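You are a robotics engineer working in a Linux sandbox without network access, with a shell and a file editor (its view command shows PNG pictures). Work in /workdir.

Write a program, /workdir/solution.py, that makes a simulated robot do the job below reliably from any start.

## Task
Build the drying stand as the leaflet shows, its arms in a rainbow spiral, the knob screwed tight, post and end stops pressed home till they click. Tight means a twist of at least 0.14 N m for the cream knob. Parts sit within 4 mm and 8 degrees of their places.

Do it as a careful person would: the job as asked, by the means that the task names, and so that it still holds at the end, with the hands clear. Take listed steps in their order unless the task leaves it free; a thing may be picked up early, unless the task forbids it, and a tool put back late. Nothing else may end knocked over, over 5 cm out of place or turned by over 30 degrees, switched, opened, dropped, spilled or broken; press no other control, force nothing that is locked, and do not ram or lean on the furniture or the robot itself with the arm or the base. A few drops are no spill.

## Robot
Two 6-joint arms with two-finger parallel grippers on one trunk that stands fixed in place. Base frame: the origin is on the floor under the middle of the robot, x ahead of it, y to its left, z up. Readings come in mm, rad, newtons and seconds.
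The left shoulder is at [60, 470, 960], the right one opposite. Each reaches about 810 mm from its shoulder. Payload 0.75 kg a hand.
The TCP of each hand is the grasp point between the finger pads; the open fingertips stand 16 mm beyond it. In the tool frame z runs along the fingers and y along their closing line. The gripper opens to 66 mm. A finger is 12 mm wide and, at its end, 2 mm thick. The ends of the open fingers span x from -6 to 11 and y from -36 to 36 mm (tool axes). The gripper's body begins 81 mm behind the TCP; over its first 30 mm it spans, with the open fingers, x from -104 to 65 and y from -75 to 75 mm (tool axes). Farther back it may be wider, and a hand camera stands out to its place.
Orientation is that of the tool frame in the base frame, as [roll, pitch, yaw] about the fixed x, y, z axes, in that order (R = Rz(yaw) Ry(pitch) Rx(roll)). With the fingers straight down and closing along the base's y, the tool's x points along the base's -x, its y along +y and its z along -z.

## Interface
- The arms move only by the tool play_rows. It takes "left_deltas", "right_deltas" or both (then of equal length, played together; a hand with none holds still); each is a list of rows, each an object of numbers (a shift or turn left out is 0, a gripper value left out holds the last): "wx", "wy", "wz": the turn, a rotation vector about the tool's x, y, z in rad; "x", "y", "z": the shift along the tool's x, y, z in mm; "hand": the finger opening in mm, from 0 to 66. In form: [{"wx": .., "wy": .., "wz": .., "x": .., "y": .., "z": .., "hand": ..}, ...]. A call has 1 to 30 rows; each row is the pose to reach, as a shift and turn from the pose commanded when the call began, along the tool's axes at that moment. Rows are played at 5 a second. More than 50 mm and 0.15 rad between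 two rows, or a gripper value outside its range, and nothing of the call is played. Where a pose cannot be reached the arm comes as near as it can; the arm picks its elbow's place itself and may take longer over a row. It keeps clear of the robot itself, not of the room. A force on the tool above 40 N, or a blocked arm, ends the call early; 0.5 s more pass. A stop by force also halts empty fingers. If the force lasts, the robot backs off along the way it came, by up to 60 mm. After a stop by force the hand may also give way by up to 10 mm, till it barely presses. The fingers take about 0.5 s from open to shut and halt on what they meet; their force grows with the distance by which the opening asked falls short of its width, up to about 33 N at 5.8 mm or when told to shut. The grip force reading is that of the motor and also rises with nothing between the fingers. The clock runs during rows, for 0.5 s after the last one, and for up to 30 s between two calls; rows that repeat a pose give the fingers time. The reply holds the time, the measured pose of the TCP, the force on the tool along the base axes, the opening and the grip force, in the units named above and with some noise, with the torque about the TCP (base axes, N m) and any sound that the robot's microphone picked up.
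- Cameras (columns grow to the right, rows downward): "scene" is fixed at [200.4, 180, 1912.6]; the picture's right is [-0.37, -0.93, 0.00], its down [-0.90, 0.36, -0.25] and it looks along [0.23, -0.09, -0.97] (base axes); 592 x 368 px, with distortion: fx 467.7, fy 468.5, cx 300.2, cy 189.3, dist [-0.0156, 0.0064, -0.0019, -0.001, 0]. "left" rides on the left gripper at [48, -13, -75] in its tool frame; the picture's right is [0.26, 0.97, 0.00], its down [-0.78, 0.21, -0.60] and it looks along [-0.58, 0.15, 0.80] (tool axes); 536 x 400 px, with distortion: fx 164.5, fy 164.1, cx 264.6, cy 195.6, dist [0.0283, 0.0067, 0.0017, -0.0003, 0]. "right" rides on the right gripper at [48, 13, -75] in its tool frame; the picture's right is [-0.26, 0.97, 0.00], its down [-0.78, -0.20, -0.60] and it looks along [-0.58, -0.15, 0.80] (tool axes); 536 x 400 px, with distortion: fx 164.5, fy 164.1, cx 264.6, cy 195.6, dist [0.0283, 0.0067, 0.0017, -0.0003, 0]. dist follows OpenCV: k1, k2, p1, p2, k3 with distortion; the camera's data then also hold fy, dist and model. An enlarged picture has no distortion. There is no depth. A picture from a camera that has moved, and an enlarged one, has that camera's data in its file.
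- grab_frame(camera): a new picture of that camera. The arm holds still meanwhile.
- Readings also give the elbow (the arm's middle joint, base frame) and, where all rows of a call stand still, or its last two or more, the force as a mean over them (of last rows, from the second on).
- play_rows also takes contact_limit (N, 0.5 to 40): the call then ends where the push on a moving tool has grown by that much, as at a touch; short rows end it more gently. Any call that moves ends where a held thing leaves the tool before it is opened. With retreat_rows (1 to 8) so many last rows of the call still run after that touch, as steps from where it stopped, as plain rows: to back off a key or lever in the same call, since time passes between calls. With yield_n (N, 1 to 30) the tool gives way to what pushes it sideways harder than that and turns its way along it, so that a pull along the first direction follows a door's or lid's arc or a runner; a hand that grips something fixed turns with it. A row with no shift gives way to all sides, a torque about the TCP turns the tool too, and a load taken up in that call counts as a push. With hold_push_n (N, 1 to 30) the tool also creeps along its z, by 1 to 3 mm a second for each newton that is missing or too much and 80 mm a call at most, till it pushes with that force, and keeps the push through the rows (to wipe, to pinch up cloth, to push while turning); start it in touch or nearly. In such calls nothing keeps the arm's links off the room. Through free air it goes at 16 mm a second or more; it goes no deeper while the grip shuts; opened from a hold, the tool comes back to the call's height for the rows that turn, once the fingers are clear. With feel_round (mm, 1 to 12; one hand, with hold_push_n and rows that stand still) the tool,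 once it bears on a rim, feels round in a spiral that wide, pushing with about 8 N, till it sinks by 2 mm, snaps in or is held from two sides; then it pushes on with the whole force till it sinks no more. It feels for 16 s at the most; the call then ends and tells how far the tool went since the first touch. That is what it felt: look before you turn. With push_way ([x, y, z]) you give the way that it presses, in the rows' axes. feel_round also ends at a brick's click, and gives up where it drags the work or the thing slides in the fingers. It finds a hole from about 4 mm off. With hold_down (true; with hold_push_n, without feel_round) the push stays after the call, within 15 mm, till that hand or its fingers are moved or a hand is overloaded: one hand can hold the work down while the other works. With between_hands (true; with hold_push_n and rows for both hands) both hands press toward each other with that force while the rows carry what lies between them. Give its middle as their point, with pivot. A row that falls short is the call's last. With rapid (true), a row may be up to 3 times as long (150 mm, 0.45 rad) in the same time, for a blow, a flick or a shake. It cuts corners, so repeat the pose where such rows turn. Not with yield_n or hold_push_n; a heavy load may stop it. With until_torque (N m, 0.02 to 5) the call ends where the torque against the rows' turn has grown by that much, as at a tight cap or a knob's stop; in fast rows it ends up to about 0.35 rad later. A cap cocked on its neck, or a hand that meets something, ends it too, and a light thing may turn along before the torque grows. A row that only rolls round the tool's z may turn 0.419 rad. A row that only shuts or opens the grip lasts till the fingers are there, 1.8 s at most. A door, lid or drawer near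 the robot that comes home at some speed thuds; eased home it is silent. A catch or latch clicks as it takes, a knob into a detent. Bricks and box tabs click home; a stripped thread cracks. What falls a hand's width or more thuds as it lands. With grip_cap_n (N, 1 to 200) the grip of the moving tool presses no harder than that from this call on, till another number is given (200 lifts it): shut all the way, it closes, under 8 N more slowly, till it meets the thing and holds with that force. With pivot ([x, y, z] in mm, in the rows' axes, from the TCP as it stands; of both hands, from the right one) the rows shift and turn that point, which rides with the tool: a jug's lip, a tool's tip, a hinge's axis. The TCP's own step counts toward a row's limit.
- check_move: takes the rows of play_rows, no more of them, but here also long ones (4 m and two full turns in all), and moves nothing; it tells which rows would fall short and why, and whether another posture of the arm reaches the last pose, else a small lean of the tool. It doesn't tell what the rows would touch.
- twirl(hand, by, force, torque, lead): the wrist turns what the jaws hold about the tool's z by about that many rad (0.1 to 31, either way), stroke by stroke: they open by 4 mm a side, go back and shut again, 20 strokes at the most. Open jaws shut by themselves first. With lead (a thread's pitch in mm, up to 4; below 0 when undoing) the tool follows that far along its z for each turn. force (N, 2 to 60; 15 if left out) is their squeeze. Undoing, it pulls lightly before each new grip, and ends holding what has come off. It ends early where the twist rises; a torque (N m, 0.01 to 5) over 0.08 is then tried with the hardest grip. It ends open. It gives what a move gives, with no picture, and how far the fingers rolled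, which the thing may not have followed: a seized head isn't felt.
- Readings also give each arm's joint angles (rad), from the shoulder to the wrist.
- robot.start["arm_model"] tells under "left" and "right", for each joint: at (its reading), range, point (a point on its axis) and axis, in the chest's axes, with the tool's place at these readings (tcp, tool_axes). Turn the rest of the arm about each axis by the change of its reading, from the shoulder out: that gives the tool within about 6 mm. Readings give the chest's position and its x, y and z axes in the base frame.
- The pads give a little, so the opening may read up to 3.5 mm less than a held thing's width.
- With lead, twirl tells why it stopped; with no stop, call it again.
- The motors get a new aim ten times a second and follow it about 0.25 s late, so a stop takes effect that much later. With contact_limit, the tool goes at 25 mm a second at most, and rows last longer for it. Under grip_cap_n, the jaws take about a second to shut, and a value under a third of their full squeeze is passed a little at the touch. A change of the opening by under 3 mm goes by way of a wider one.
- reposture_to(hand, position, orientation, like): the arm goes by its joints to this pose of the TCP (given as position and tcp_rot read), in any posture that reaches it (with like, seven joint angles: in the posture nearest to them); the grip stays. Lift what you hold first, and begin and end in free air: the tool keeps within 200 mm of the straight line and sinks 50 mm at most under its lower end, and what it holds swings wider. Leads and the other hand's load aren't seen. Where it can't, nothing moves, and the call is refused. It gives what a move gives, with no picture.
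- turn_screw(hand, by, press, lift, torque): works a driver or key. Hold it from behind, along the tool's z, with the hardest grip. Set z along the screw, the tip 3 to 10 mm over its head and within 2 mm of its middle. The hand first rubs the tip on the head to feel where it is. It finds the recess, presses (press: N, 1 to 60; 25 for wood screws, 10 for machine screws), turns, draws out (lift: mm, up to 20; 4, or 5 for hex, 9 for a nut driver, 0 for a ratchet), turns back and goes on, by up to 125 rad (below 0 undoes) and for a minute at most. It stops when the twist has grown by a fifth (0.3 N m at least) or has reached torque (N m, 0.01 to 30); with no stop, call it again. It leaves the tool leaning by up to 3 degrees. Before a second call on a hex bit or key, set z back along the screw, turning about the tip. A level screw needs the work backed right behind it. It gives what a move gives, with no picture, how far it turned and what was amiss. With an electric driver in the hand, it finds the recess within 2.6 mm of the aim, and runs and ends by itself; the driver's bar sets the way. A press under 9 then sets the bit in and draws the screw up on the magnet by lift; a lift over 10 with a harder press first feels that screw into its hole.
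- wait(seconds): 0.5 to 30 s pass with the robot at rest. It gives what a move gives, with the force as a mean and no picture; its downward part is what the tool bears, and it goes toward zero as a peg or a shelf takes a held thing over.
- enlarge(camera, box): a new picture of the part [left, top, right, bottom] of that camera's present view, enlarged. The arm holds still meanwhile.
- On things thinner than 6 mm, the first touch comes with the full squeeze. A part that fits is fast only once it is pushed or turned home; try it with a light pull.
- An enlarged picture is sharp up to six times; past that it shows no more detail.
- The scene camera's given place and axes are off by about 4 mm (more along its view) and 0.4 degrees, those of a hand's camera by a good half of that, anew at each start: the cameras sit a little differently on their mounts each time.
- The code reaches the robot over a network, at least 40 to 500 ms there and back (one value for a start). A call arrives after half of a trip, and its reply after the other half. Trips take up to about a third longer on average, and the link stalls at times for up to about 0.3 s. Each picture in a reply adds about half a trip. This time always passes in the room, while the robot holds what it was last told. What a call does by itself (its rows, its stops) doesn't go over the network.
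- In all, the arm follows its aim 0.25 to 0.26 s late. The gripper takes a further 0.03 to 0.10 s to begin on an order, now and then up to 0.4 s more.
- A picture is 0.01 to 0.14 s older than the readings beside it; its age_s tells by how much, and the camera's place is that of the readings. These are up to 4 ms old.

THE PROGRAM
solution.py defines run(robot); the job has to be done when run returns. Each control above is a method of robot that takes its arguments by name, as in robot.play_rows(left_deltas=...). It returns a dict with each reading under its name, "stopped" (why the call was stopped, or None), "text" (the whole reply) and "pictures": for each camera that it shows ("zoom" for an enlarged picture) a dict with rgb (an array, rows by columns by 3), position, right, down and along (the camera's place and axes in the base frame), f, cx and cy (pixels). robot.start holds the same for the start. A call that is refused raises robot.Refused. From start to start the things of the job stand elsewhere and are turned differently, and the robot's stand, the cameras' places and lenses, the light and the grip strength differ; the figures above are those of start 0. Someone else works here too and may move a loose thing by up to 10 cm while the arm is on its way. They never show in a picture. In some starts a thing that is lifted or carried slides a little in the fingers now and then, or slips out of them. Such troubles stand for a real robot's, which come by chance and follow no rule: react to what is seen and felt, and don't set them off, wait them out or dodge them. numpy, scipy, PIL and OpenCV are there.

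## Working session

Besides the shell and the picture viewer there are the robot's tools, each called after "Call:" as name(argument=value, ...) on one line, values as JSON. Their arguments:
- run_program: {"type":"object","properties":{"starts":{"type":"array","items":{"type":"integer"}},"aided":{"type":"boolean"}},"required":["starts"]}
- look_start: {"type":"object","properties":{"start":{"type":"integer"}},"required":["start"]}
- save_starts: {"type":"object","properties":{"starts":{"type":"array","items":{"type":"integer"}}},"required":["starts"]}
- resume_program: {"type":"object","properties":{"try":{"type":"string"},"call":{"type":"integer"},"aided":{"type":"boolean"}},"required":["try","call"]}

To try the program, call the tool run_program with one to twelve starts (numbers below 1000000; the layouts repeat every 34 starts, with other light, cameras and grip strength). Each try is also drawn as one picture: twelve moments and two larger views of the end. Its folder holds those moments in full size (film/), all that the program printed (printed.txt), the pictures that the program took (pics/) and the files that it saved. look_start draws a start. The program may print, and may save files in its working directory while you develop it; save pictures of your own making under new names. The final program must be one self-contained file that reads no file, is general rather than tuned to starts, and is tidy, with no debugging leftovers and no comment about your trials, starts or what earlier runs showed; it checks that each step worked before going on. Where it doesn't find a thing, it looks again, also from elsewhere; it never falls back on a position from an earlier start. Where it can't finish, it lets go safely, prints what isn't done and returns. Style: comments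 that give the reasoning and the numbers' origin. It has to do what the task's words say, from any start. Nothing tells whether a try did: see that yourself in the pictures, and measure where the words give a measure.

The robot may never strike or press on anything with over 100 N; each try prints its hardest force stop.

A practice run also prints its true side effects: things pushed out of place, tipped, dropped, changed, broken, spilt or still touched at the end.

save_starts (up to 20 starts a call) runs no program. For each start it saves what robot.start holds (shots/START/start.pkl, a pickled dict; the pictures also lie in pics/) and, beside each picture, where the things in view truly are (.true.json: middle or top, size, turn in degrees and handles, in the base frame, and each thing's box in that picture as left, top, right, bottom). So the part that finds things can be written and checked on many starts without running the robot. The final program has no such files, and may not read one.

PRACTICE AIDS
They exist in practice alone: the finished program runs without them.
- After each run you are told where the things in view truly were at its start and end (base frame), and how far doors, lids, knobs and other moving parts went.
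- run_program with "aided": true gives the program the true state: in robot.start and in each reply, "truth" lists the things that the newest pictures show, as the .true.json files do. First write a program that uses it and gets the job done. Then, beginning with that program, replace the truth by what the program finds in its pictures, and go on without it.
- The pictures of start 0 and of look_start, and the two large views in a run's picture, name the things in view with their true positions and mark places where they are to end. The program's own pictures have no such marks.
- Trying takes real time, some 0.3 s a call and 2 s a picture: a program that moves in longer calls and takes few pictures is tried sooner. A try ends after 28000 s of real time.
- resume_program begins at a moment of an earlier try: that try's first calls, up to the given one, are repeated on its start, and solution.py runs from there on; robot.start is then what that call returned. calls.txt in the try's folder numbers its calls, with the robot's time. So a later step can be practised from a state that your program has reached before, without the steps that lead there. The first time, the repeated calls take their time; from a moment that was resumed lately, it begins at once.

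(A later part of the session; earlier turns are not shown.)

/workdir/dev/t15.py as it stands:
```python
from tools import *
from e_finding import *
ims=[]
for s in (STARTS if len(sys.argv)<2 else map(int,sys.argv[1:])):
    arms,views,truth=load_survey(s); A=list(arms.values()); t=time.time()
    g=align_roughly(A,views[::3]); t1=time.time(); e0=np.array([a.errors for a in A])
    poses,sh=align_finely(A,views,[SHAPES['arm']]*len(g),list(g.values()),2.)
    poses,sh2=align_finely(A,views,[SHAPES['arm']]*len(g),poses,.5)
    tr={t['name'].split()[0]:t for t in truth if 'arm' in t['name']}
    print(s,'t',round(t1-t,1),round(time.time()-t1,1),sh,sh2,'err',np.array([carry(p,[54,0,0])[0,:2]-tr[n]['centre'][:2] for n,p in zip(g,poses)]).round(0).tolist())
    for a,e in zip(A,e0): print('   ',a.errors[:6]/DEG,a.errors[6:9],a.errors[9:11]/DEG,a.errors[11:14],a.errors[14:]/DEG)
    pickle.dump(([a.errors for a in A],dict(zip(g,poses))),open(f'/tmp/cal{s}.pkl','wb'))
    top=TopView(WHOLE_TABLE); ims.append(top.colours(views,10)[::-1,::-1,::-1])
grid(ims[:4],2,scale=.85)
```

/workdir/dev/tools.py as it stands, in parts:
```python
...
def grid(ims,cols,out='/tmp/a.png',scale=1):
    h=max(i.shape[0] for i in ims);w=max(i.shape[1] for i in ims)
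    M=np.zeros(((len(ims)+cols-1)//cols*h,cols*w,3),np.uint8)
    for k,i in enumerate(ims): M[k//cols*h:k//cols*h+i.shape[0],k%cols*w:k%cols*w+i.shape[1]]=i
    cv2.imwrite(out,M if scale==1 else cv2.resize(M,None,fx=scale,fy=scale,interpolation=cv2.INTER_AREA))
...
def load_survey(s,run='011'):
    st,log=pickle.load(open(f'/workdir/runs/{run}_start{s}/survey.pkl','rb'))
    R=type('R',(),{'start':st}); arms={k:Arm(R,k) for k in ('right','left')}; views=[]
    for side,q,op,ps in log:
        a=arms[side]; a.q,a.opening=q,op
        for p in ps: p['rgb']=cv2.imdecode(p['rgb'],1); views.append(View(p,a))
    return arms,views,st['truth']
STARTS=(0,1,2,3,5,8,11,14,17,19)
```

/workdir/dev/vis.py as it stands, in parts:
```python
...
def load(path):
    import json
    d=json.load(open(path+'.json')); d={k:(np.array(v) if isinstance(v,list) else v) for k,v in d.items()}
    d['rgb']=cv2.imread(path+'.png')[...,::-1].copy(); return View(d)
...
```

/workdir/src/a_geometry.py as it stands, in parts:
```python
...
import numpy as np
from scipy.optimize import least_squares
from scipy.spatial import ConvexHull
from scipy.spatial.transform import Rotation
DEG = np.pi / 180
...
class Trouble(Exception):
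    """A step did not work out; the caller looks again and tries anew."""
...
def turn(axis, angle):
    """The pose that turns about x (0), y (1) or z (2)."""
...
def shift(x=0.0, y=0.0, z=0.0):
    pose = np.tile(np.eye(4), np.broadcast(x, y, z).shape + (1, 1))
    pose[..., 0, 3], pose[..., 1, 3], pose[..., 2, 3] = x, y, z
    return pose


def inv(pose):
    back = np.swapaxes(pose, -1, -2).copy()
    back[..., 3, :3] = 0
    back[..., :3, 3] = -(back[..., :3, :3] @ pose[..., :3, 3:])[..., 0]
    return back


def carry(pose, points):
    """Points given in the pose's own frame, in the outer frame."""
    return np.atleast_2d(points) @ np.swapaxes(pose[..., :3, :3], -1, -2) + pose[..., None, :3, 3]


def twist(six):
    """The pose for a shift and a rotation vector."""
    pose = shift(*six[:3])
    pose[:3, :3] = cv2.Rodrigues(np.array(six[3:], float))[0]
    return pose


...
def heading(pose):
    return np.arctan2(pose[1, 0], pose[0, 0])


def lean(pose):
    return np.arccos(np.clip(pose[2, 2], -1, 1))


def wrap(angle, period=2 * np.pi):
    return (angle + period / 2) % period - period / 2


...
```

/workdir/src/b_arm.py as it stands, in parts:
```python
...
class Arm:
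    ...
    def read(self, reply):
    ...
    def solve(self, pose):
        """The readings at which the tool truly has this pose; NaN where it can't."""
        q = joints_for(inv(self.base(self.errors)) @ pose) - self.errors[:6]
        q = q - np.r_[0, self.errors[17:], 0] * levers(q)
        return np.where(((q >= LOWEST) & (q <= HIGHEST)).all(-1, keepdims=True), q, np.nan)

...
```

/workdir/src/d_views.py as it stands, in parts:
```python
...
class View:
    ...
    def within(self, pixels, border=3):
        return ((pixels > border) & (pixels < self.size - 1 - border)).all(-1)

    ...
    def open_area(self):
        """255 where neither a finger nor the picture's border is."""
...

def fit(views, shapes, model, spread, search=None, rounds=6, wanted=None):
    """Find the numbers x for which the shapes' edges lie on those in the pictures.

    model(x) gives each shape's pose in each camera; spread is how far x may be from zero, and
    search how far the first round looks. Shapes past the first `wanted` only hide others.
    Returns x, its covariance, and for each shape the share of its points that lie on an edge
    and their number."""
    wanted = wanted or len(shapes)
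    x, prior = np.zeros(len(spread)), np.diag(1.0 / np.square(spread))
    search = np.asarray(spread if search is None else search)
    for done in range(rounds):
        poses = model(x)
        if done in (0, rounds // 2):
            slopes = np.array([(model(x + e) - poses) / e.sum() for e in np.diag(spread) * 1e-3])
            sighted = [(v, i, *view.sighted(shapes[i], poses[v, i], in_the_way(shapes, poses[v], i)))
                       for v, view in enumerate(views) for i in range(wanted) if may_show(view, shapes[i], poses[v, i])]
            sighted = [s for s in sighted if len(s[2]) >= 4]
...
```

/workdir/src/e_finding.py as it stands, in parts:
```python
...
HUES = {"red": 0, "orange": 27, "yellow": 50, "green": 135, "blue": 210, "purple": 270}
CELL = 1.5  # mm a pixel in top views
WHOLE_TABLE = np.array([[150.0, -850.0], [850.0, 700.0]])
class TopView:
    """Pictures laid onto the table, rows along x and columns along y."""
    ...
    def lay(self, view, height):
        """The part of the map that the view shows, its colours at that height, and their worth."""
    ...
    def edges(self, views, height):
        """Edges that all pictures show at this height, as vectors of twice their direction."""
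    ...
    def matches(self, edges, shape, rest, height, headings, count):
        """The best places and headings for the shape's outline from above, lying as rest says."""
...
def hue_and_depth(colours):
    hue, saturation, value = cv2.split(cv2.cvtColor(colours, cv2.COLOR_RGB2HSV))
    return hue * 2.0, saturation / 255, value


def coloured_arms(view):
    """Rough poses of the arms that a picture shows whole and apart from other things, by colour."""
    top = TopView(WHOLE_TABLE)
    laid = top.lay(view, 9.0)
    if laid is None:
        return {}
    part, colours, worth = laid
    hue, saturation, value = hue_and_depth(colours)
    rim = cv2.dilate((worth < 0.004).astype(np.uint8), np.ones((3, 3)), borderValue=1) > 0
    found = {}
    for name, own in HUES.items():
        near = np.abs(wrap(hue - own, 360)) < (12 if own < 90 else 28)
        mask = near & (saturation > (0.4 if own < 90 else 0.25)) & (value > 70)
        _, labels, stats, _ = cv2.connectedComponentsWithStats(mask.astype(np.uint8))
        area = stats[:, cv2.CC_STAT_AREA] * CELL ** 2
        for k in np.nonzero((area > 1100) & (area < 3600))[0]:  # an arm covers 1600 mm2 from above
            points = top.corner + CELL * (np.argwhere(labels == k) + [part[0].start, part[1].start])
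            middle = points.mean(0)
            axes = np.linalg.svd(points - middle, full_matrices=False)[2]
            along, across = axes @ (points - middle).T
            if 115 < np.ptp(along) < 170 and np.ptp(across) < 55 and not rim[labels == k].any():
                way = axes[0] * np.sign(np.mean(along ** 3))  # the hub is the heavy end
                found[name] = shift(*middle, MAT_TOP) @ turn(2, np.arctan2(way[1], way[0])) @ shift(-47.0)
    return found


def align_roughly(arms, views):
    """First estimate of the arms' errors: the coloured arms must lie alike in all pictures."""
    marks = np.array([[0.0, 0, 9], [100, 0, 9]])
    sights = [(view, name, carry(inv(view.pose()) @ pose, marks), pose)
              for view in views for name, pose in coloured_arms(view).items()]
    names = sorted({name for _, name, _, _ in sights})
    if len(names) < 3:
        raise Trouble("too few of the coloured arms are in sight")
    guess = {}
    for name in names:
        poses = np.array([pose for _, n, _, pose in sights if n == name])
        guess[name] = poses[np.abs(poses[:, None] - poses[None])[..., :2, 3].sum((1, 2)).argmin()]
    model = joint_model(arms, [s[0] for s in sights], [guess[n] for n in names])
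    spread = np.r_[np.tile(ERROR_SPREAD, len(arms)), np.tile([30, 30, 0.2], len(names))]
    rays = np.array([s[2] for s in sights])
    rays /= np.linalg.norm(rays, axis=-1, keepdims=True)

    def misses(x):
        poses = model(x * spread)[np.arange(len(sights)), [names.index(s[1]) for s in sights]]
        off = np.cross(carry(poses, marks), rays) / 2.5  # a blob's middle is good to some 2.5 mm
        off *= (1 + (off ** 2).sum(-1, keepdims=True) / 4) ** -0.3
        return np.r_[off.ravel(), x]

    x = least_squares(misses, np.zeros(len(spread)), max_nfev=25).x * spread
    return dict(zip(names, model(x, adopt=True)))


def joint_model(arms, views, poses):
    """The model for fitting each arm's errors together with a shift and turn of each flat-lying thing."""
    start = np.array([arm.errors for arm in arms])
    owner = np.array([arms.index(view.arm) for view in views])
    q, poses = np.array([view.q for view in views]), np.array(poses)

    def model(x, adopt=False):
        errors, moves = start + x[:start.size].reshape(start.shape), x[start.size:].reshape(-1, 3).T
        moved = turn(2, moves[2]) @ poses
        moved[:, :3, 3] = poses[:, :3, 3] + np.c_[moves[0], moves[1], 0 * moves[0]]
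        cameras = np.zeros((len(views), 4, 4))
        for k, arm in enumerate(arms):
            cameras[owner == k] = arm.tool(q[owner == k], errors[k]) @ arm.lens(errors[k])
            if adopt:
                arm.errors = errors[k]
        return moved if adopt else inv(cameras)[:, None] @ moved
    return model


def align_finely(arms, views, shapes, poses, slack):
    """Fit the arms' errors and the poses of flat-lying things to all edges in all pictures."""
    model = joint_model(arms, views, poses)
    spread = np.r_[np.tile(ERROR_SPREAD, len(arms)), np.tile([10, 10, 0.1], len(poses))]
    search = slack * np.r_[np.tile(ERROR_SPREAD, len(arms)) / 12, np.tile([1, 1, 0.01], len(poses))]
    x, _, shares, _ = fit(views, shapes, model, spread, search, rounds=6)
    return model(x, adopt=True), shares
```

View /tmp/a.png

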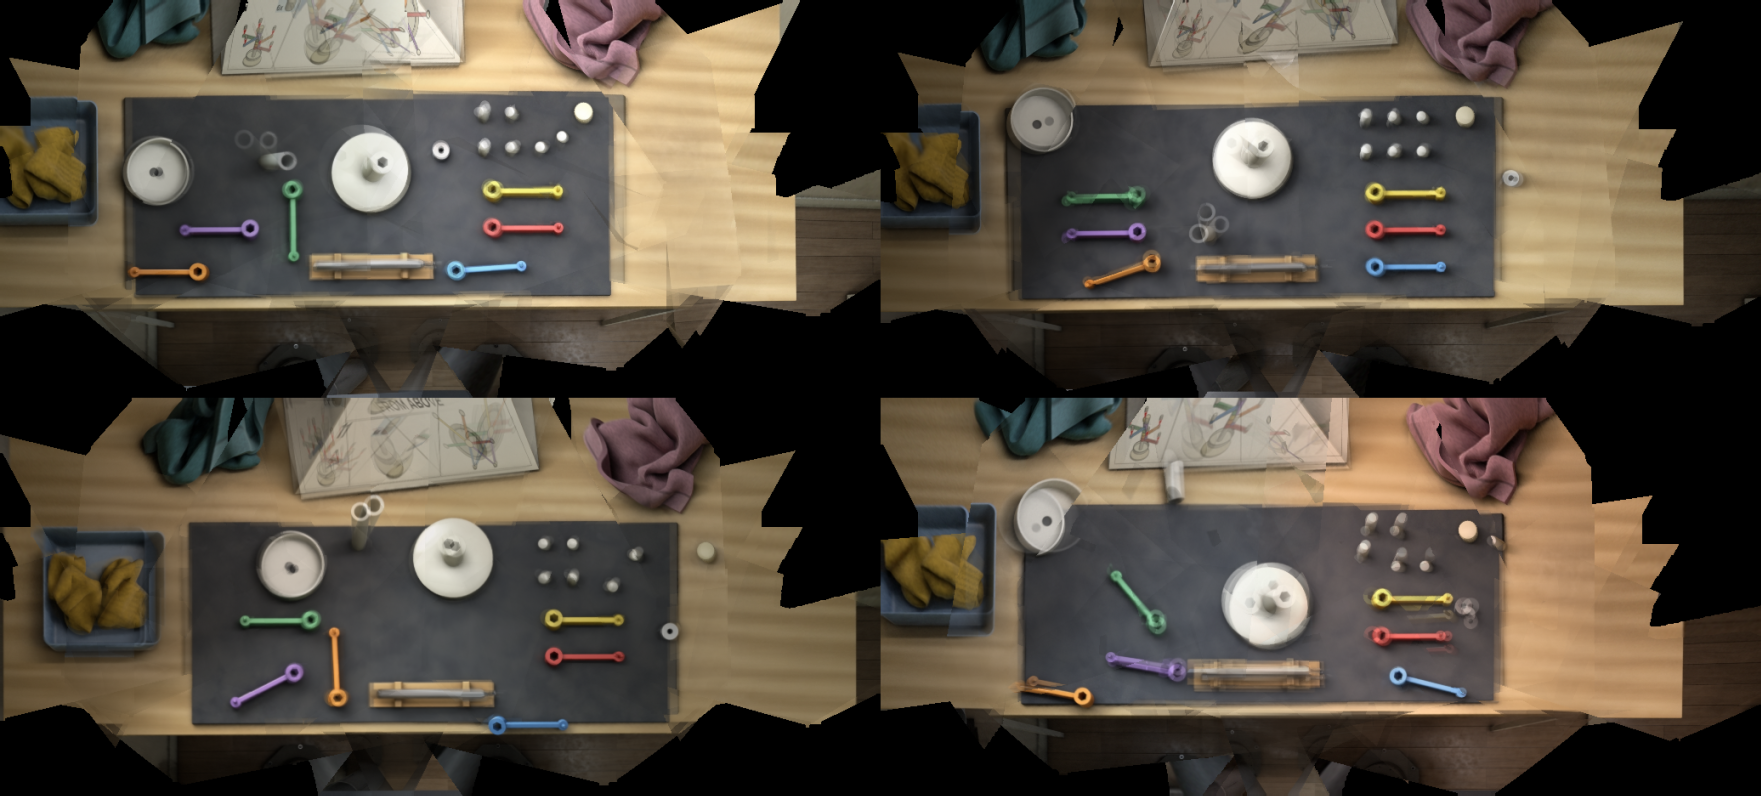

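```bash
cd /workdir/src; python3 - <<'E'
s=open('e_finding.py').read()
s=s.replace('''            points = top.corner + CELL * (np.argwhere(labels == k) + [part[0].start, part[1].start])
''','''            blob = labels == k
            around = (cv2.dilate(blob.astype(np.uint8), np.ones((9, 9))) > 0) & ~blob
            if rim[blob].any() or np.median(value[around]) > 0.7 * np.median(value[blob]):
                continue
            points = top.corner + CELL * (np.argwhere(blob) + [part[0].start, part[1].start])
''').replace(' and not rim[labels == k].any():',':').replace("shows whole and apart from other things, by colour","shows whole on the dark mat, by colour")
s=s.replace('''    model = joint_model(arms, [s[0]''','''    sights = [s for s in sights if np.linalg.norm(carry(inv(guess[s[1]]) @ s[3], marks) - marks, axis=1).max() < 70]
    model = joint_model(arms, [s[0]''')
s=s.replace('''    x, _, shares, _ = fit(views, shapes, model, spread, search, rounds=6)
''','''    x, _, shares, _ = fit(views, shapes, model, spread, search,
                          start=np.r_[np.ravel([arm.errors for arm in arms]), np.zeros(3 * len(poses))])
''')
s=s.replace('''    start = np.array([arm.errors for arm in arms])
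''','''    count = len(arms) * len(ERROR_SPREAD)
''').replace("start + x[:start.size].reshape(start.shape), x[start.size:].reshape(-1, 3).T","x[:count].reshape(len(arms), -1), x[count:].reshape(-1, 3).T")
open('e_finding.py','w').write(s)
s=open('d_views.py').read()
s=s.replace("rounds=6, wanted=None):","rounds=6, wanted=None, start=0.0):").replace("x, prior = np.zeros(len(spread)),","x, prior = np.zeros(len(spread)) + start,")
open('d_views.py','w').write(s)
E
cd ../dev; sed -i 's/^    for a,e in zip(A,e0): print.*/    for a,e in zip(A,e0): print("   ",np.round(a.errors\/ERROR_SPREAD,1))/' t15.py; sed -i "s/print(s,'t'.*/print(s,round(time.time()-t,1),sh2,np.array([carry(p,[54,0,0])[0,:2]-tr[n]['centre'][:2] for n,p in zip(g,poses)]).round(0).astype(int).ravel())/" t15.py; python3 t15.py
```

```text
0 4.4 [0.81 0.78 0.24 0.76 0.81 0.35] [  -2   -2   -1   -3   -5 -386   -1   -5   -3   -2   -5   -2]
    [ 0.5 -0.7  0.7 -1.8  0.1 -1.1  0.1  0.8 -1.6 -0.3 -0.6  0.3  1.   0.6  0.3 -0.4 -0.1 -1.4  1.9 -3.7 -1. ]
    [ 0.2 -0.2  0.1 -1.1 -0.1  0.2 -0.  -0.5  1.6 -0.5  0.2 -0.2  0.8  0.9 -0.2 -0.8  0.  -0.4 -0.3 -2.  -2.5]
1 4.3 [0.62 0.57 0.32 0.65 0.66 0.71] [   0    6   -7   -4   17 -276   -7   -5    0    7    0    7]
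    [ 0.5 -0.1  0.1 -0.8 -0.1 -0.2 -0.1  2.4  1.  -0.3 -0.1  0.3  1.  -0.5  0.3 -0.  -0.  -0.4  0.8 -3.6 -3.1]
    [ 0.8 -0.7 -0.  -0.8  0.7  1.4  0.2 -2.5  1.2 -0.4  1.7  0.3 -1.9 -1.2 -1.6 -4.4  0.2 -2.  -0.8 -4.2  2.6]
2 2.7 [0.52 0.52 0.77 0.47 0.48] [  6 -10   5  -2   0  -7   5 -11   4 -11]
    [-0.2 -1.  -0.   0.5 -1.4  0.2 -0.1 -3.5 -2.3  0.4 -0.  -0.9 -0.6 -0.2 -2.5  1.1  0.  -0.8 -3.5 -0.4 -5.6]
    [ 1.3 -0.3  0.  -0.2  0.2  1.6 -0.1  3.6 -2.  -1.1  2.7  0.8 -2.2 -1.7 -4.  -4.   0.2  1.1  2.  -3.2  1.5]
3 2.4 [0.29 0.7  0.74] [ -15 -329   -5    1   -5    0]
    [-0.6 -0.9  0.5  0.8  0.7  2.7  0.1  0.9 -1.2  0.4  1.1 -0.4  0.  -1.1  0.7 -1.1  0.4 -0.9  0.9  0.9  1.2]
    [-0.6 -0.5 -0.3  0.2  0.2  0.1 -0.1 -1.  -1.7  3.8 -0.1  0.9 -0.1 -3.   1.7 -6.3  0.   2.5  0.2 -1.1 -0.7]
5 4.2 [0.79 0.81 0.77 0.76 0.79 0.77] [-1  0 -2 -2 -1 -2 -1 -2 -1  0 -2  0]
    [ 0.1 -0.4 -0.2 -0.2  0.7  0.5 -0.  -0.1 -1.1  0.   0.8 -1.  -1.   2.3 -0.8 -0.6  0.1 -0.4  0.1  0.9  0.6]
    [ 0.3 -0.1 -0.  -0.9  0.2 -0.9  0.1  0.1 -0.3 -0.1 -0.  -1.5 -0.4  1.3  0.1 -0.1 -0.1 -0.1 -0.1  1.2 -0.5]
8 3.0 [0.77 0.78 0.78 0.75 0.79 0.79] [ 1  1  2 -2  2 -2  2 -2  2  0  2  0]
    [ 0.1 -0.3  0.2 -0.4 -0.4  0.2  0.   0.3 -1.2  0.2 -0.4  2.3  0.3 -0.7  0.2 -0.4  0.  -0.6 -0.2 -1.8  0.2]
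    [-0.1 -0.3  0.1  0.1 -0.6  1.8 -0.  -0.2  0.2  0.1  0.2 -0.5  1.   0.2 -0.2 -0.   0.2 -0.4 -0.  -0.6  1.3]
11 3.5 [0.57 0.66 0.64 0.57 0.67] [  1  -1 -16  -2 -20   1   1   1   0   2]
    [ 0.7 -0.6 -0.1  1.2 -0.7 -0.6  0.  -6.2 -1.5  0.5  1.5 -1.   0.2  0.1 -0.3 -0.4 -0.1 -0.9  1.8  1.7 -2.1]
    [-0.7 -0.8  0.7 -1.4  0.4 -2.3  0.   6.1  0.4 -0.2  0.1  0.3 -0.5 -0.8 -0.4 -0.3 -0.3 -1.2 -0.4 -0.4  0.8]
14 3.7 [0.46 0.74 0.76 0.76 0.77 0.8 ] [-1  2 -4  0 -4  1 -3  0 -1  3 -2  3]
    [ 0.1  0.   0.3  0.2 -0.   0.7  0.   0.3 -0.6  0.2 -0.6 -0.2  1.3  0.9  1.   0.4  0.1 -0.4  0.4 -0.3  0.6]
    [ 0.1  0.1 -0.3  0.1  0.5  0.4  0.1 -0.3  0.5 -0.3  0.1  0.1 -1.4 -0.8 -0.1  0.8  0.1  0.1 -1.8  2.1  1.9]
17 3.6 [0.81 0.75 0.77 0.77 0.79 0.81] [ 0  4 -6  3 -5  3 -5  2  0  5 -1  5]
    [ 0.6 -0.4  0.2 -0.9 -0.5 -0.9 -0.1  0.9  0.1  0.   0.6 -0.8  0.7  1.5  0.8 -0.1 -0.1 -0.2 -0.3 -1.7  0.5]
    [ 0.  -0.4  0.3  0.9  0.7  0.4  0.2 -1.1 -0.6  0.2  0.  -0.   0.2  0.5 -0.3  0.5  0.1 -0.3 -0.4  1.8  0.8]
19 4.5 [0.62 0.44 0.33 0.44 0.5  0.52] [ -18    1  -29    2   -5 -348  -29    2  -18    2  -17    3]
    [-0.7 -5.4  3.3  1.9  0.4  0.2  0.3  4.5 -7.8  0.5  4.5 -0.5  2.3 -3.4  3.  -2.3  0.  -5.2  1.9 -5.8 -2.9]
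    [-0.8 -8.2  4.6  1.7 -0.6  1.8  0.2 -4.6 -8.9  5.2  3.3 -0.4 -3.3 -2.9 -3.6  0.9  0.2 -7.6  7.5 -5.6 -2. ]
```

```bash
cd /workdir/dev; cat > t16.py <<'E'
from tools import *
from e_finding import *
import collections
for s in STARTS:
    arms,views,truth=load_survey(s); tr={t['name'].split()[0]:t for t in truth if 'arm' in t['name']}
    out=collections.defaultdict(list)
    for v in views[::3]:
        for n,p in coloured_arms(v).items():
            d=np.linalg.norm(carry(p,[54,0,0])[0,:2]-tr[n]['centre'][:2]); a=abs(wrap(heading(p)/DEG-tr[n]['yaw'],360))
            out[n[0]].append(v.arm.side[0]+(str(int(d)) if a<25 else 'FLIP%d'%d))
    print(s,' | '.join(k+':'+' '.join(v) for k,v in out.items()))
E
python3 t16.py
```

```text
0 g:l11 l8 l9 l13 | r:r16 | y:rFLIP22 r18 rFLIP21 | b:r21 l23 r8 | p:l11 l7 | o:rFLIP383
1 g:l23 l6 l7 | r:r4 | o:r274 l270 | y:r5 r11 r6 | b:r5 | p:l5 l8
2 o:l15 | y:r23 r17 | g:l11 l13 | r:r13 | b:r12
3 r:r2 r17 | y:rFLIP16 r26 r20 | o:rFLIP318
5 o:l7 | r:r4 r6 | y:r0 r9 | g:l21 l5 l18 | p:l13 | b:r6
8 o:l13 | p:l13 | r:r5 l14 r4 | y:r3 l17 | b:r6 | g:l5
11 p:l6 l13 l10 r56 l30 | y:r16 r25 | g:l29 l22 l6 | r:r24 | b:r18
14 y:r4 r6 r8 | g:l7 l4 | p:l5 | r:r7 | o:l7 rFLIP196 r8 | b:r5
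17 y:r5 r10 | o:l8 | r:r11 | g:l15 l10 | p:l18 | b:r7
19 g:l40 l37 l25 | r:r27 r23 r18 | y:r33 r23 | b:r27 | p:l33 | o:r354
```

```bash
cd /workdir/src; python3 - <<'E'
s=open('e_finding.py').read()
a=s.index('def coloured_arms'); b=s.index('def joint_model')
s=s[:a]+'''def align_roughly(arms, views):
    """First estimate of the arms' errors: a spot on the table must lie alike in all pictures."""
    top, sift, height = TopView(WHOLE_TABLE), cv2.SIFT_create(300, contrastThreshold=0.02), 8.0
    spots, looks, source = [], [], []
    for k, view in enumerate(views):
        laid = top.lay(view, height)
        if laid:
            part, colours, worth = laid
            inner = cv2.erode((worth > 0.02).astype(np.uint8), np.ones((7, 7)), borderValue=0)
            keys, descriptors = sift.detectAndCompute(colours.max(2), inner)
            for key, descriptor in zip(keys, [] if descriptors is None else descriptors):
                cell = np.array(key.pt[::-1]) + [part[0].start, part[1].start]
                spots.append([*(top.corner + CELL * cell), MAT_TOP + height, key.size, key.angle])
                looks.append(descriptor / np.linalg.norm(descriptor))
                source.append(k)
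    spots, looks, source = np.array(spots), np.array(looks), np.array(source)
    # The readings are off by up to 6 degrees, which is some 40 mm on the table for either picture.
    likeness = looks @ looks.T * ((cdist(spots[:, :2], spots[:, :2]) < 80) & (source[:, None] < source))
    one, two = np.nonzero(likeness > 0.85)
    alike = ((np.abs(np.log(spots[one, 3] / spots[two, 3])) < 0.3) & (np.abs(wrap(spots[one, 4] - spots[two, 4], 360)) < 20)
             & (cdist(*[[v.q for v in views]] * 2)[source[one], source[two]] > 0.1))
    one, two = one[alike], two[alike]
    if len(one) < 40:
        raise Trouble("the pictures have too little in common")
    model = joint_model(arms, views, [np.eye(4)])
    spread = np.tile(ERROR_SPREAD, len(arms))
    near = carry(model(np.r_[0 * spread, 0, 0, 0])[source, 0], spots[:, None, :3])

    def misses(x):
        cameras = inv(model(np.r_[x * spread, 0, 0, 0])[:, 0])[source]
        eyes, points = cameras[:, :3, 3], carry(cameras, near)[:, 0]
        places = eyes + (points - eyes) * (MAT_TOP + height - eyes[:, 2:]) / (points - eyes)[:, 2:]
        return (places[one] - places[two])[:, :2]

    x = np.zeros(len(spread))
    for tolerance in (40, 30, 20, 14, 10, 7, 5, 4, 3, 3):
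        off = misses(x)
        slopes = np.stack([(misses(x + e) - off) / 1e-3 for e in np.eye(len(x)) * 1e-3], -1)
        weights = 1 / (1 + (off ** 2).sum(1) / tolerance ** 2) ** 2 / (3 + tolerance) ** 2
        x -= np.linalg.solve(np.eye(len(x)) + np.einsum("p,pui,puj->ij", weights, slopes, slopes),
                             x + np.einsum("p,pui,pu->i", weights, slopes, off))
    model(np.r_[x * spread, 0, 0, 0], adopt=True)
    return len(one), (np.linalg.norm(off, axis=1) < 4).sum()


'''+s[b:]
open('e_finding.py','w').write(s)
s=open('a_geometry.py').read().replace('from scipy.optimize import least_squares\nfrom scipy.spatial import ConvexHull','from scipy.optimize import linear_sum_assignment\nfrom scipy.spatial import ConvexHull\nfrom scipy.spatial.distance import cdist'); open('a_geometry.py','w').write(s)
E
cd ../dev; cat > t15.py <<'E'
from tools import *
from e_finding import *
ims=[]
for s in (STARTS if len(sys.argv)<2 else map(int,sys.argv[1:])):
    arms,views,truth=load_survey(s); A=list(arms.values()); t=time.time()
    n=align_roughly(A,views); print(s,n,round(time.time()-t,1),*[a.errors[:6]/DEG for a in A])
    pickle.dump([a.errors for a in A],open(f'/tmp/cal{s}.pkl','wb'))
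    top=TopView(WHOLE_TABLE); ims.append(top.colours(views,10)[::-1,::-1,::-1][40:440,60:])
grid(ims,3,scale=.62)
E
python3 t15.py
```

```text
0 (2852, np.int64(954)) 2.0 [ 1.23  0.97  0.03 -3.07 -0.15 -2.04] [-0.01  0.29 -0.27 -2.14 -0.16  0.64]
1 (2308, np.int64(696)) 1.7 [ 0.56  0.62 -0.29 -1.12 -0.1  -0.48] [ 0.54  0.   -0.02 -1.06  0.87  1.79]
2 (2081, np.int64(435)) 1.8 [ 1.6   0.06  0.42  1.87 -2.77 -0.8 ] [-0.08 -0.27  0.8   0.14  0.89  4.34]
3 (2584, np.int64(871)) 1.8 [-1.21  0.28  0.08  1.34  1.01  4.69] [-0.83  0.21 -0.55  0.24 -2.52  1.79]
5 (2696, np.int64(1008)) 1.8 [ 0.18  1.19 -0.83 -0.3   1.18  0.74] [ 0.38  0.27 -0.21 -1.55  0.21 -1.73]
8 (2281, np.int64(474)) 1.8 [ 0.31  0.56  0.32 -0.71 -1.1   0.28] [-0.21  0.18  0.14  0.03 -1.52  3.3 ]
11 (2358, np.int64(955)) 1.7 [-0.02  0.97 -1.36  2.16 -1.3  -1.35] [ 1.46  0.4   0.59 -2.29  0.77 -4.03]
14 (2317, np.int64(933)) 1.9 [ 0.06  0.72 -0.12  0.27 -0.01  1.15] [ 0.03  0.43 -0.07  0.25  0.84  0.6 ]
17 (1987, np.int64(762)) 1.7 [ 1.02  0.79 -0.05 -1.45 -0.75 -1.67] [ 0.04  0.63 -0.02  1.52  1.2   0.55]
19 (2030, np.int64(659)) 1.7 [-2.15  0.9   0.13  4.87  1.36  0.28] [-2.61  0.53 -0.57  5.33 -1.73  2.07]
```

View /tmp/a.png

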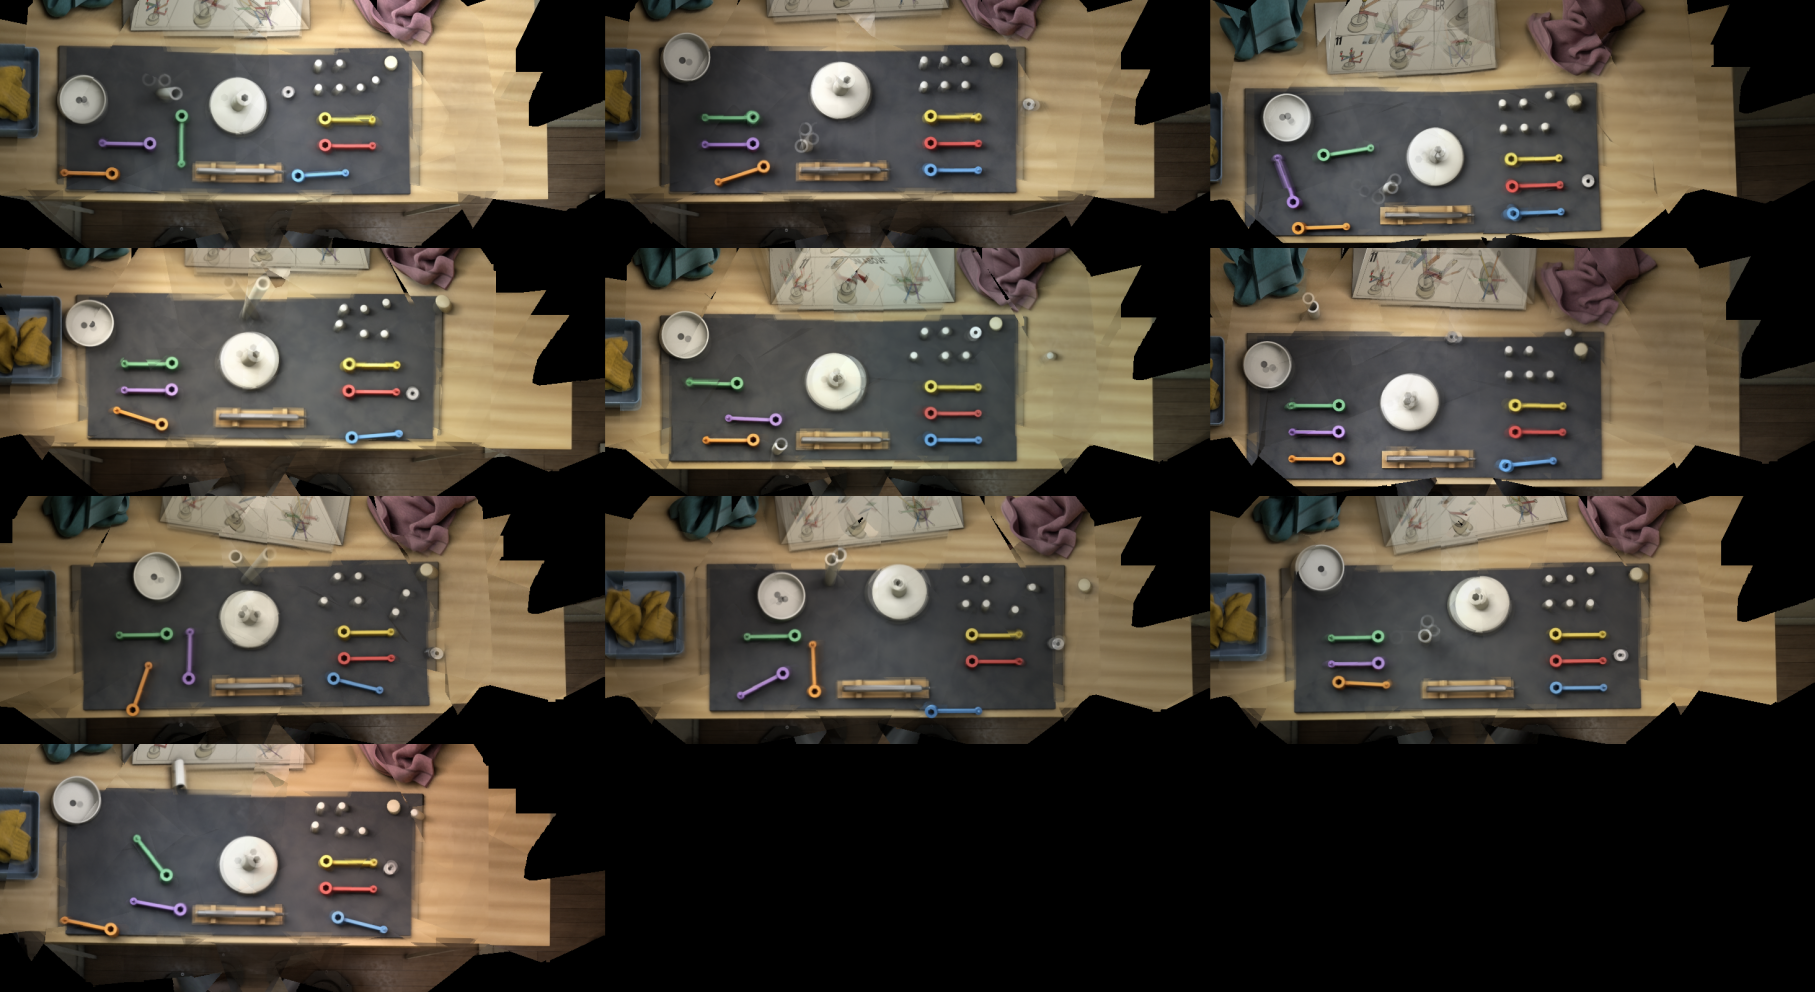

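```bash
cd /workdir/src; cat > f_world.py <<'E'
from e_finding import *

# ------------------------------------------------------ what lies where
FLAT, FLIPPED = np.eye(4), turn(0, np.pi)
LYING = turn(1, np.pi / 2)
# The ways a part may lie: its pose over the floor, the height of its clearest outline from
# above, and the headings to try (degrees: step and range). The first way is the usual one.
RESTS = {
    "foot": [(FLAT, 10, 1, 1)],
    "dish": [(FLAT, 20, 1, 1), (shift(z=18) @ FLIPPED, 14, 1, 1)],
    "arm": [(FLAT, 14, 3, 360), (shift(z=19) @ FLIPPED, 20, 3, 360), (shift(z=13) @ turn(0, np.pi / 2), 20, 3, 360)],
    "post": [(shift(z=19) @ LYING, 20, 2, 360), (shift(z=7) @ LYING, 10, 2, 360)],
    "sleeve": [(FLAT, 60, 1, 1), (shift(z=13) @ LYING, 14, 6, 180)],
    "collar": [(FLAT, 10, 1, 1)],
    "knob": [(FLAT, 20, 1, 1), (shift(z=17) @ LYING, 14, 10, 360)],
    "stop": [(FLAT, 20, 1, 1), (shift(z=9.5) @ LYING, 10, 10, 360)],
}
SURE = 0.5  # share of a part's outline that must lie on edges


class Part:
    def __init__(self, name, kind):
        self.name, self.kind, self.shape = name, kind, SHAPES[kind]
        self.pose, self.state = None, "lost"  # or "loose", "held", "fitted"

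    @property
    def middle(self):
        return carry(self.pose, self.shape.middle)[0]


def about(point, six):
    """A small motion, given along the outer axes, that turns about the point."""
    return shift(*point) @ twist(six) @ shift(*-point)


def refine(views, shape, pose, spread, search=None, others=(), rounds=6):
    """Fit one thing's pose. Returns it with the share of its outline on edges and that outline's size."""
    cameras = inv(np.array([view.pose() for view in views]))[:, None]
    middle = carry(pose, shape.middle)[0]
    x, _, shares, counts = fit(views, [shape] + [s for s, _ in others],
                               lambda x: cameras @ [about(middle, x) @ pose, *[p for _, p in others]],
                               np.array(spread, float), search, rounds, wanted=1)
    return about(middle, x) @ pose, shares[0], counts[0]


def best_views(views, point, count=8):
    """The pictures that show this place largest and from above."""
    def worth(view):
        camera = view.pose()
        near = carry(inv(camera), point)[0]
        pixel = view.pixels(near)
        if near[2] < 20 or not view.within(pixel, 10) or not view.open_area[int(pixel[1]), int(pixel[0])]:
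            return 0
        return view.focal[0] * (camera[2, 3] - point[2]) / np.dot(near, near)
    return sorted([v for v in views if worth(v) > 0], key=worth)[-count:]


class World:
    """The mat and the parts, as last seen."""

    def __init__(self):
        kinds = {"foot": "foot", "dish": "dish", **dict.fromkeys(HUES, "arm"), "post": "post", "sleeve": "sleeve",
                 "knob": "knob", "collar": "collar", **{f"stop {k + 1}": "stop" for k in range(6)}}
        self.parts = {name: Part(name, kind) for name, kind in kinds.items()}
        self.mat = None

    def inside_mat(self, x, y):
        """How far a place is within the mat's edge; below zero outside."""
        back = inv(self.mat)
        return np.minimum(*[MAT_SIZE[k] / 2 - np.abs(back[k, 0] * x + back[k, 1] * y + back[k, 3]) for k in (0, 1)])

    def floor(self, x, y):
        if self.mat is None:
            return MAT_TOP + 0 * x
        return np.where(self.inside_mat(x, y) > 0, MAT_TOP, TABLE_TOP)

    def others(self, part, around=None):
        return [(p.shape, p.pose) for p in self.parts.values() if p is not part and p.state in ("loose", "fitted")
                and (around is None or np.linalg.norm(p.middle - around) < 200)]

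    def taken(self, shape, pose):
        """Would a thing there share room with a part that is known already?"""
        for other, place in self.others(None):
            if np.linalg.norm(carry(place, other.middle) - carry(pose, shape.middle)) < other.radius + shape.radius:
                a, b = (carry(p, s.edges[::3, :3]) for s, p in ((shape, pose), (other, place)))
                if np.mean(cdist(a[:, :2], b[:, :2]).min(1) < 5) > 0.3:
                    return True
        return False

    def candidates(self, kind, views, top, maps, count, ways):
        """Poses in which a part of this kind is seen, as (share, pose), the surest first."""
        shape, found = SHAPES[kind], []
        for rest, height, step, span in RESTS[kind][ways]:
            if height not in maps:
                maps[height] = top.edges(views, height)
            tried = 0
            for score, pose in top.matches(maps[height], shape, rest, height, np.arange(0, span, step) * DEG, 40):
                pose = shift(z=self.floor(*carry(pose, shape.middle)[0, :2])) @ pose
                middle = carry(pose, shape.middle)[0]
                near = best_views(views, middle)
                if score < 0.15 or tried >= 2 * count + 3:
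                    break
                if near and not self.taken(shape, pose):
                    tried += 1
                    tip = 3 / shape.radius
                    pose, share, seen = refine(near, shape, pose, [5, 5, 4, 2 * tip, 2 * tip, 0.1],
                                               [2, 2, 2, tip, tip, 0.02], self.others(None, middle), rounds=5)
                    found.append((share * (seen >= 20), pose))
        return sorted(found, key=lambda f: -f[0])

    def search(self, views, kinds=RESTS, region=WHOLE_TABLE):
        """Look for the lost parts of these kinds: big ones first, and the usual way of lying first."""
        top, maps = TopView(region, self.floor), {}
        for ways in (slice(0, 1), slice(1, None)):
            for kind in kinds:
                lost = [p for p in self.parts.values() if p.kind == kind and p.state == "lost"]
                for share, pose in self.candidates(kind, views, top, maps, len(lost), ways) if lost else ():
                    if lost and share > SURE and not self.taken(SHAPES[kind], pose):
                        part = self.parts[colour_of(views, pose)] if kind == "arm" else lost[0]
                        if part in lost:
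                            lost.remove(part)
                            part.pose, part.state, part.share = pose, "loose", share
                    elif DEBUG: DEBUG.append((kind, round(share, 2), pose[:2, 3].round()))

    def find_mat(self, views):
        top = TopView(WHOLE_TABLE)
        self.mat = shift(z=MAT_TOP) @ top.matches(top.edges(views, 0), SHAPES["mat"], FLAT, 0,
                                                  np.arange(-12, 12.1, 0.5) * DEG, 1)[0][1]
        self.mat = refine(views, SHAPES["mat"], self.mat, [8, 8, 0.01, 1e-5, 1e-5, 0.02], [3, 3, 0, 0, 0, 0.005])[0]

    def calibrate(self, arms, views, slack):
        """Fit the arms' errors to the parts that lie flat, well within the mat or well off it."""
        flat = [p for p in self.parts.values() if p.state == "loose" and lean(p.pose) < 6 * DEG]
        if self.mat is not None:
            flat = [p for p in flat if np.ptp(self.floor(*carry(p.pose, p.shape.edges[:, :3])[:, :2].T)) == 0]
        poses = [shift(*p.pose[:2, 3], self.floor(*p.middle[:2])) @ turn(2, heading(p.pose)) for p in flat]
        poses, shares = align_finely(arms, views, [p.shape for p in flat], poses, slack)
        for part, pose in zip(flat, poses):
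            part.pose = pose
        return shares


def colour_of(views, pose):
    """The colour of the arm that lies there, from the hues along its bar."""
    points = carry(pose, [(x, 0, 8) for x in range(20, 105, 5)])
    colours = []
    for view in best_views(views, points[len(points) // 2]):
        pixels = view.pixels(carry(inv(view.pose()), points))
        columns, rows = pixels[view.within(pixels)].round().astype(int).T
        colours.append(view.rgb[rows, columns][view.open_area[rows, columns] > 0])
    hue, saturation, _ = hue_and_depth(np.concatenate(colours)[None])
    mean = np.angle(np.sum(saturation * np.exp(1j * hue * DEG)), deg=True)
    if DEBUG: DEBUG.append(('hue', round(mean)))
    return min(HUES, key=lambda name: abs(wrap(mean - HUES[name], 360)))


DEBUG = []
E
cd ../dev; cat > t17.py <<'E'
from tools import *
from f_world import *
import f_world
for s in (STARTS if len(sys.argv)<2 else map(int,sys.argv[1:])):
    arms,views,truth=load_survey(s); A=list(arms.values()); t=time.time()
    for a,e in zip(A,pickle.load(open(f'/tmp/cal{s}.pkl','rb'))): a.errors=e
    W=World(); DEBUG[:]=[0]
    f_world.SURE=.3; W.search(views,['foot','dish','arm']); t1=time.time()
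    sh0=[round(p.share,2) for p in W.parts.values() if p.state=='loose']
    sh=W.calibrate(A,views,2.); sh=W.calibrate(A,views,.7); t2=time.time()
    W.find_mat(views); f_world.SURE=.5
    for p in W.parts.values(): p.state='lost'
    DEBUG[:]=[0]; W.search(views); t3=time.time()
    sh2=W.calibrate(A,views,.4)
    print(s,np.diff([t,t1,t2,t3,time.time()]).round(),np.array(sh0),sh,'mat',W.mat[:2,3].round(),round(heading(W.mat)/DEG,1))
    T=np.array([t['centre'] for t in truth])
    print('   ',' '.join(f"{p.name[:3]}:"+(f"{p.share*100:.0f}/{np.linalg.norm(T-p.middle,axis=1).min():.0f}"+(f"/L{lean(p.pose)/DEG:.0f}" if lean(p.pose)>.05 else '') if p.state=='loose' else 'LOST') for p in W.parts.values()))
    print('    hue',sorted(d[1] for d in DEBUG[1:] if d[0]=='hue'),'rejected',[(d[0],float(d[1]),*d[2].astype(int).tolist()) for d in DEBUG[1:] if d[0]!='hue' and d[1]>.38 and d[0] not in('post','arm','foot','dish')])
    pickle.dump(([a.errors for a in A],W.mat,{n:p.pose for n,p in W.parts.items() if p.state=='loose'}),open(f'/tmp/world{s}.pkl','wb'))
E
python3 t17.py 0 1 2 3 5 > /tmp/o1 2>&1 & python3 t17.py 8 11 14 17 19 > /tmp/o2 2>&1; wait; cat /tmp/o1 /tmp/o2 | sed 's/np.float64//g'
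```

```text
0 [ 9.  8. 23.  7.] [0.53 0.84 0.78 0.71 0.79 0.72 0.7  0.66] [0.8  0.88 0.81 0.77 0.83 0.78 0.81 0.76] mat [507.  33.] -0.1
    foo:77/4 dis:90/4 red:85/3 ora:77/4 yel:85/3 gre:80/3 blu:84/2 pur:80/4 pos:53/88/L96 sle:81/4 kno:78/97 col:77/4 sto:82/43 sto:81/4 sto:80/4 sto:79/4 sto:77/4 sto:76/4
    hue [-159, -93, 2, 30, 58, 137] rejected [('sleeve', 0.42, 637, -334), ('collar', 0.62, 642, -338), ('collar', 0.5, 721, -399), ('collar', 0.45, 758, 239), ('knob', 0.48, 750, 236), ('stop', 0.48, 755, 246), ('stop', 0.41, 774, -417), ('stop', 0.4, 756, -359)]
1 [10.  5. 22.  9.] [0.71 0.88 0.77 0.67 0.75 0.72 0.69 0.74] [0.84 0.9  0.77 0.8  0.81 0.77 0.78 0.77] mat [508.  37.] 0.1
    foo:79/2 dis:90/3 red:80/2 ora:83/2 yel:85/2 gre:79/3 blu:79/2 pur:80/3 pos:50/88/L85 sle:78/2 kno:78/94 col:77/2 sto:88/48 sto:78/2 sto:77/2 sto:77/2 sto:76/2 sto:72/3
    hue [-150, -90, 2, 30, 51, 132] rejected [('sleeve', 0.44, 642, -330), ('collar', 0.45, 653, -332), ('stop', 0.48, 760, -350), ('stop', 0.4, 776, -410)]
2 [10. 10. 21.  4.] [0.44 0.74 0.79 0.79 0.71 0.62 0.55 0.57] [0.77 0.89 0.81 0.81 0.8  0.8  0.8  0.82] mat [408.  93.] 1.0
    foo:79/7 dis:90/10 red:83/8 ora:82/6 yel:84/9 gre:83/8 blu:81/7 pur:83/9 pos:67/238/L94 sle:78/5 kno:68/93 col:72/9 sto:79/10 sto:76/9 sto:75/10 sto:73/9 sto:72/60 sto:70/10
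    hue [-150, -91, 3, 32, 51, 135] rejected [('sleeve', 0.52, 303, 400), ('sleeve', 0.44, 347, -300), ('collar', 0.45, 815, 410), ('collar', 0.43, 757, 258), ('collar', 0.39, 513, 637), ('knob', 0.4, 745, 263), ('knob', 0.39, 503, 628), ('knob', 0.39, 371, 601), ('stop', 0.44, 740, 274), ('stop', 0.43, 678, -275)]
3 [ 9.  8. 22.  6.] [0.65 0.55 0.78 0.7  0.72 0.71 0.76 0.7 ] [0.76 0.82 0.78 0.76 0.79 0.75 0.77 0.77] mat [509. -20.] -0.7
    foo:72/7 dis:82/11 red:79/5 ora:79/8 yel:80/5 gre:79/9 blu:77/3 pur:78/8 pos:55/85/L96 sle:70/8 kno:63/165/L11 col:79/6 sto:77/7 sto:76/8 sto:75/7 sto:75/7 sto:70/15/L7 sto:70/61/L8
    hue [-154, -81, 4, 36, 54, 124] rejected [('collar', 0.53, 668, -450), ('collar', 0.45, 722, -453), ('stop', 0.4, 778, 441)]
5 [ 9.  8. 22.  2.] [0.5  0.88 0.65 0.81 0.78 0.73 0.69 0.68] [0.78 0.91 0.79 0.77 0.77 0.81 0.78 0.76] mat [458.  35.] 0.0
    foo:77/2 dis:91/3 red:79/1 ora:81/2 yel:80/1 gre:82/2 blu:75/1 pur:77/2 pos:54/79/L95 sle:84/1 kno:75/56 col:79/1 sto:77/2 sto:75/190 sto:75/1 sto:74/1 sto:72/2 sto:72/1
    hue [-152, -91, 4, 35, 57, 123] rejected [('sleeve', 0.39, 604, -330), ('collar', 0.42, 616, -334), ('stop', 0.4, 799, -280), ('stop', 0.39, 749, 359)]
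8 [ 9.  7. 22.  4.] [0.64 0.79 0.74 0.81 0.71 0.75 0.7  0.82] [0.78 0.91 0.78 0.78 0.79 0.77 0.76 0.75] mat [411.  85.] -0.2
    foo:81/4 dis:90/4 red:80/3 ora:80/4 yel:81/3 gre:82/4 blu:80/3 pur:84/4 pos:58/63/L93 sle:79/4 kno:66/98 col:74/3 sto:74/3 sto:73/3 sto:70/3 sto:69/104 sto:69/3 sto:68/3
    hue [-151, -90, 2, 31, 50, 134] rejected [('collar', 0.46, 828, 394), ('collar', 0.43, 545, -281), ('knob', 0.41, 516, 618), ('knob', 0.39, 384, 598), ('stop', 0.41, 700, 210)]
11 [10.  4. 23.  8.] [0.66 0.77 0.74 0.77 0.77 0.67 0.72 0.68] [0.79 0.78 0.77 0.8  0.73 0.8  0.76] mat [459.  -0.] 1.0
    foo:81/7 dis:79/9 red:81/8 ora:79/7/L7 yel:83/9 gre:75/6 blu:80/7 pur:78/6 pos:55/81/L90 sle:82/9 kno:67/127 col:73/10/L19 sto:81/10 sto:81/56 sto:78/10 sto:76/9 sto:74/10 sto:71/9
    hue [-150, -84, 3, 28, 48, 124] rejected [('collar', 0.44, 620, -408), ('stop', 0.41, 813, -291)]
14 [10.  5. 22.  3.] [0.78 0.78 0.64 0.69 0.82 0.72 0.68 0.74] [0.79 0.82 0.76 0.76 0.8  0.74 0.76] mat [457. -54.] 0.3
    foo:79/3 dis:84/4 red:79/3 ora:76/3 yel:84/3 gre:76/3 blu:68/2/L18 pur:76/2 pos:57/84/L90 sle:73/4 kno:71/152 col:76/2 sto:80/3 sto:75/3 sto:75/3 sto:73/66 sto:72/3 sto:64/5/L11
    hue [-149, -89, 3, 30, 50, 128] rejected [('collar', 0.46, 588, -540), ('stop', 0.45, 804, -348), ('stop', 0.4, 726, -430)]
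17 [ 9.  8. 22.  3.] [0.72 0.76 0.76 0.7  0.75 0.72 0.82 0.7 ] [0.83 0.84 0.79 0.77 0.8  0.75 0.8  0.77] mat [457.  -2.] 0.6
    foo:83/6 dis:84/9 red:81/5 ora:79/6 yel:83/6 gre:75/7 blu:81/5 pur:78/6 pos:54/90/L90 sle:73/6 kno:70/128 col:80/5 sto:85/47 sto:78/6 sto:78/6 sto:75/6 sto:75/6 sto:70/7/L8
    hue [-151, -90, 4, 33, 49, 133] rejected [('collar', 0.42, 610, -407), ('collar', 0.41, 605, -417)]
19 [ 9.  8. 29.  3.] [0.57 0.76 0.8  0.77 0.85 0.62 0.62 0.72] [0.78 0.81 0.76 0.74 0.8  0.73 0.77 0.73] mat [508.  36.] -0.7
    foo:75/1 dis:81/5 red:81/3 ora:77/5 yel:86/2 gre:72/3 blu:77/3 pur:76/3 pos:LOST sle:LOST kno:70/94 col:81/3 sto:78/2 sto:77/3 sto:77/3 sto:77/2 sto:75/2 sto:73/134
    hue [-150, -85, 3, 28, 50, 139] rejected [('sleeve', 0.44, 634, -338), ('collar', 0.59, 641, -336), ('collar', 0.48, 721, -397), ('collar', 0.45, 789, 242), ('knob', 0.45, 795, 242), ('knob', 0.42, 787, 238), ('stop', 0.5, 783, 251), ('stop', 0.4, 752, -357)]
```

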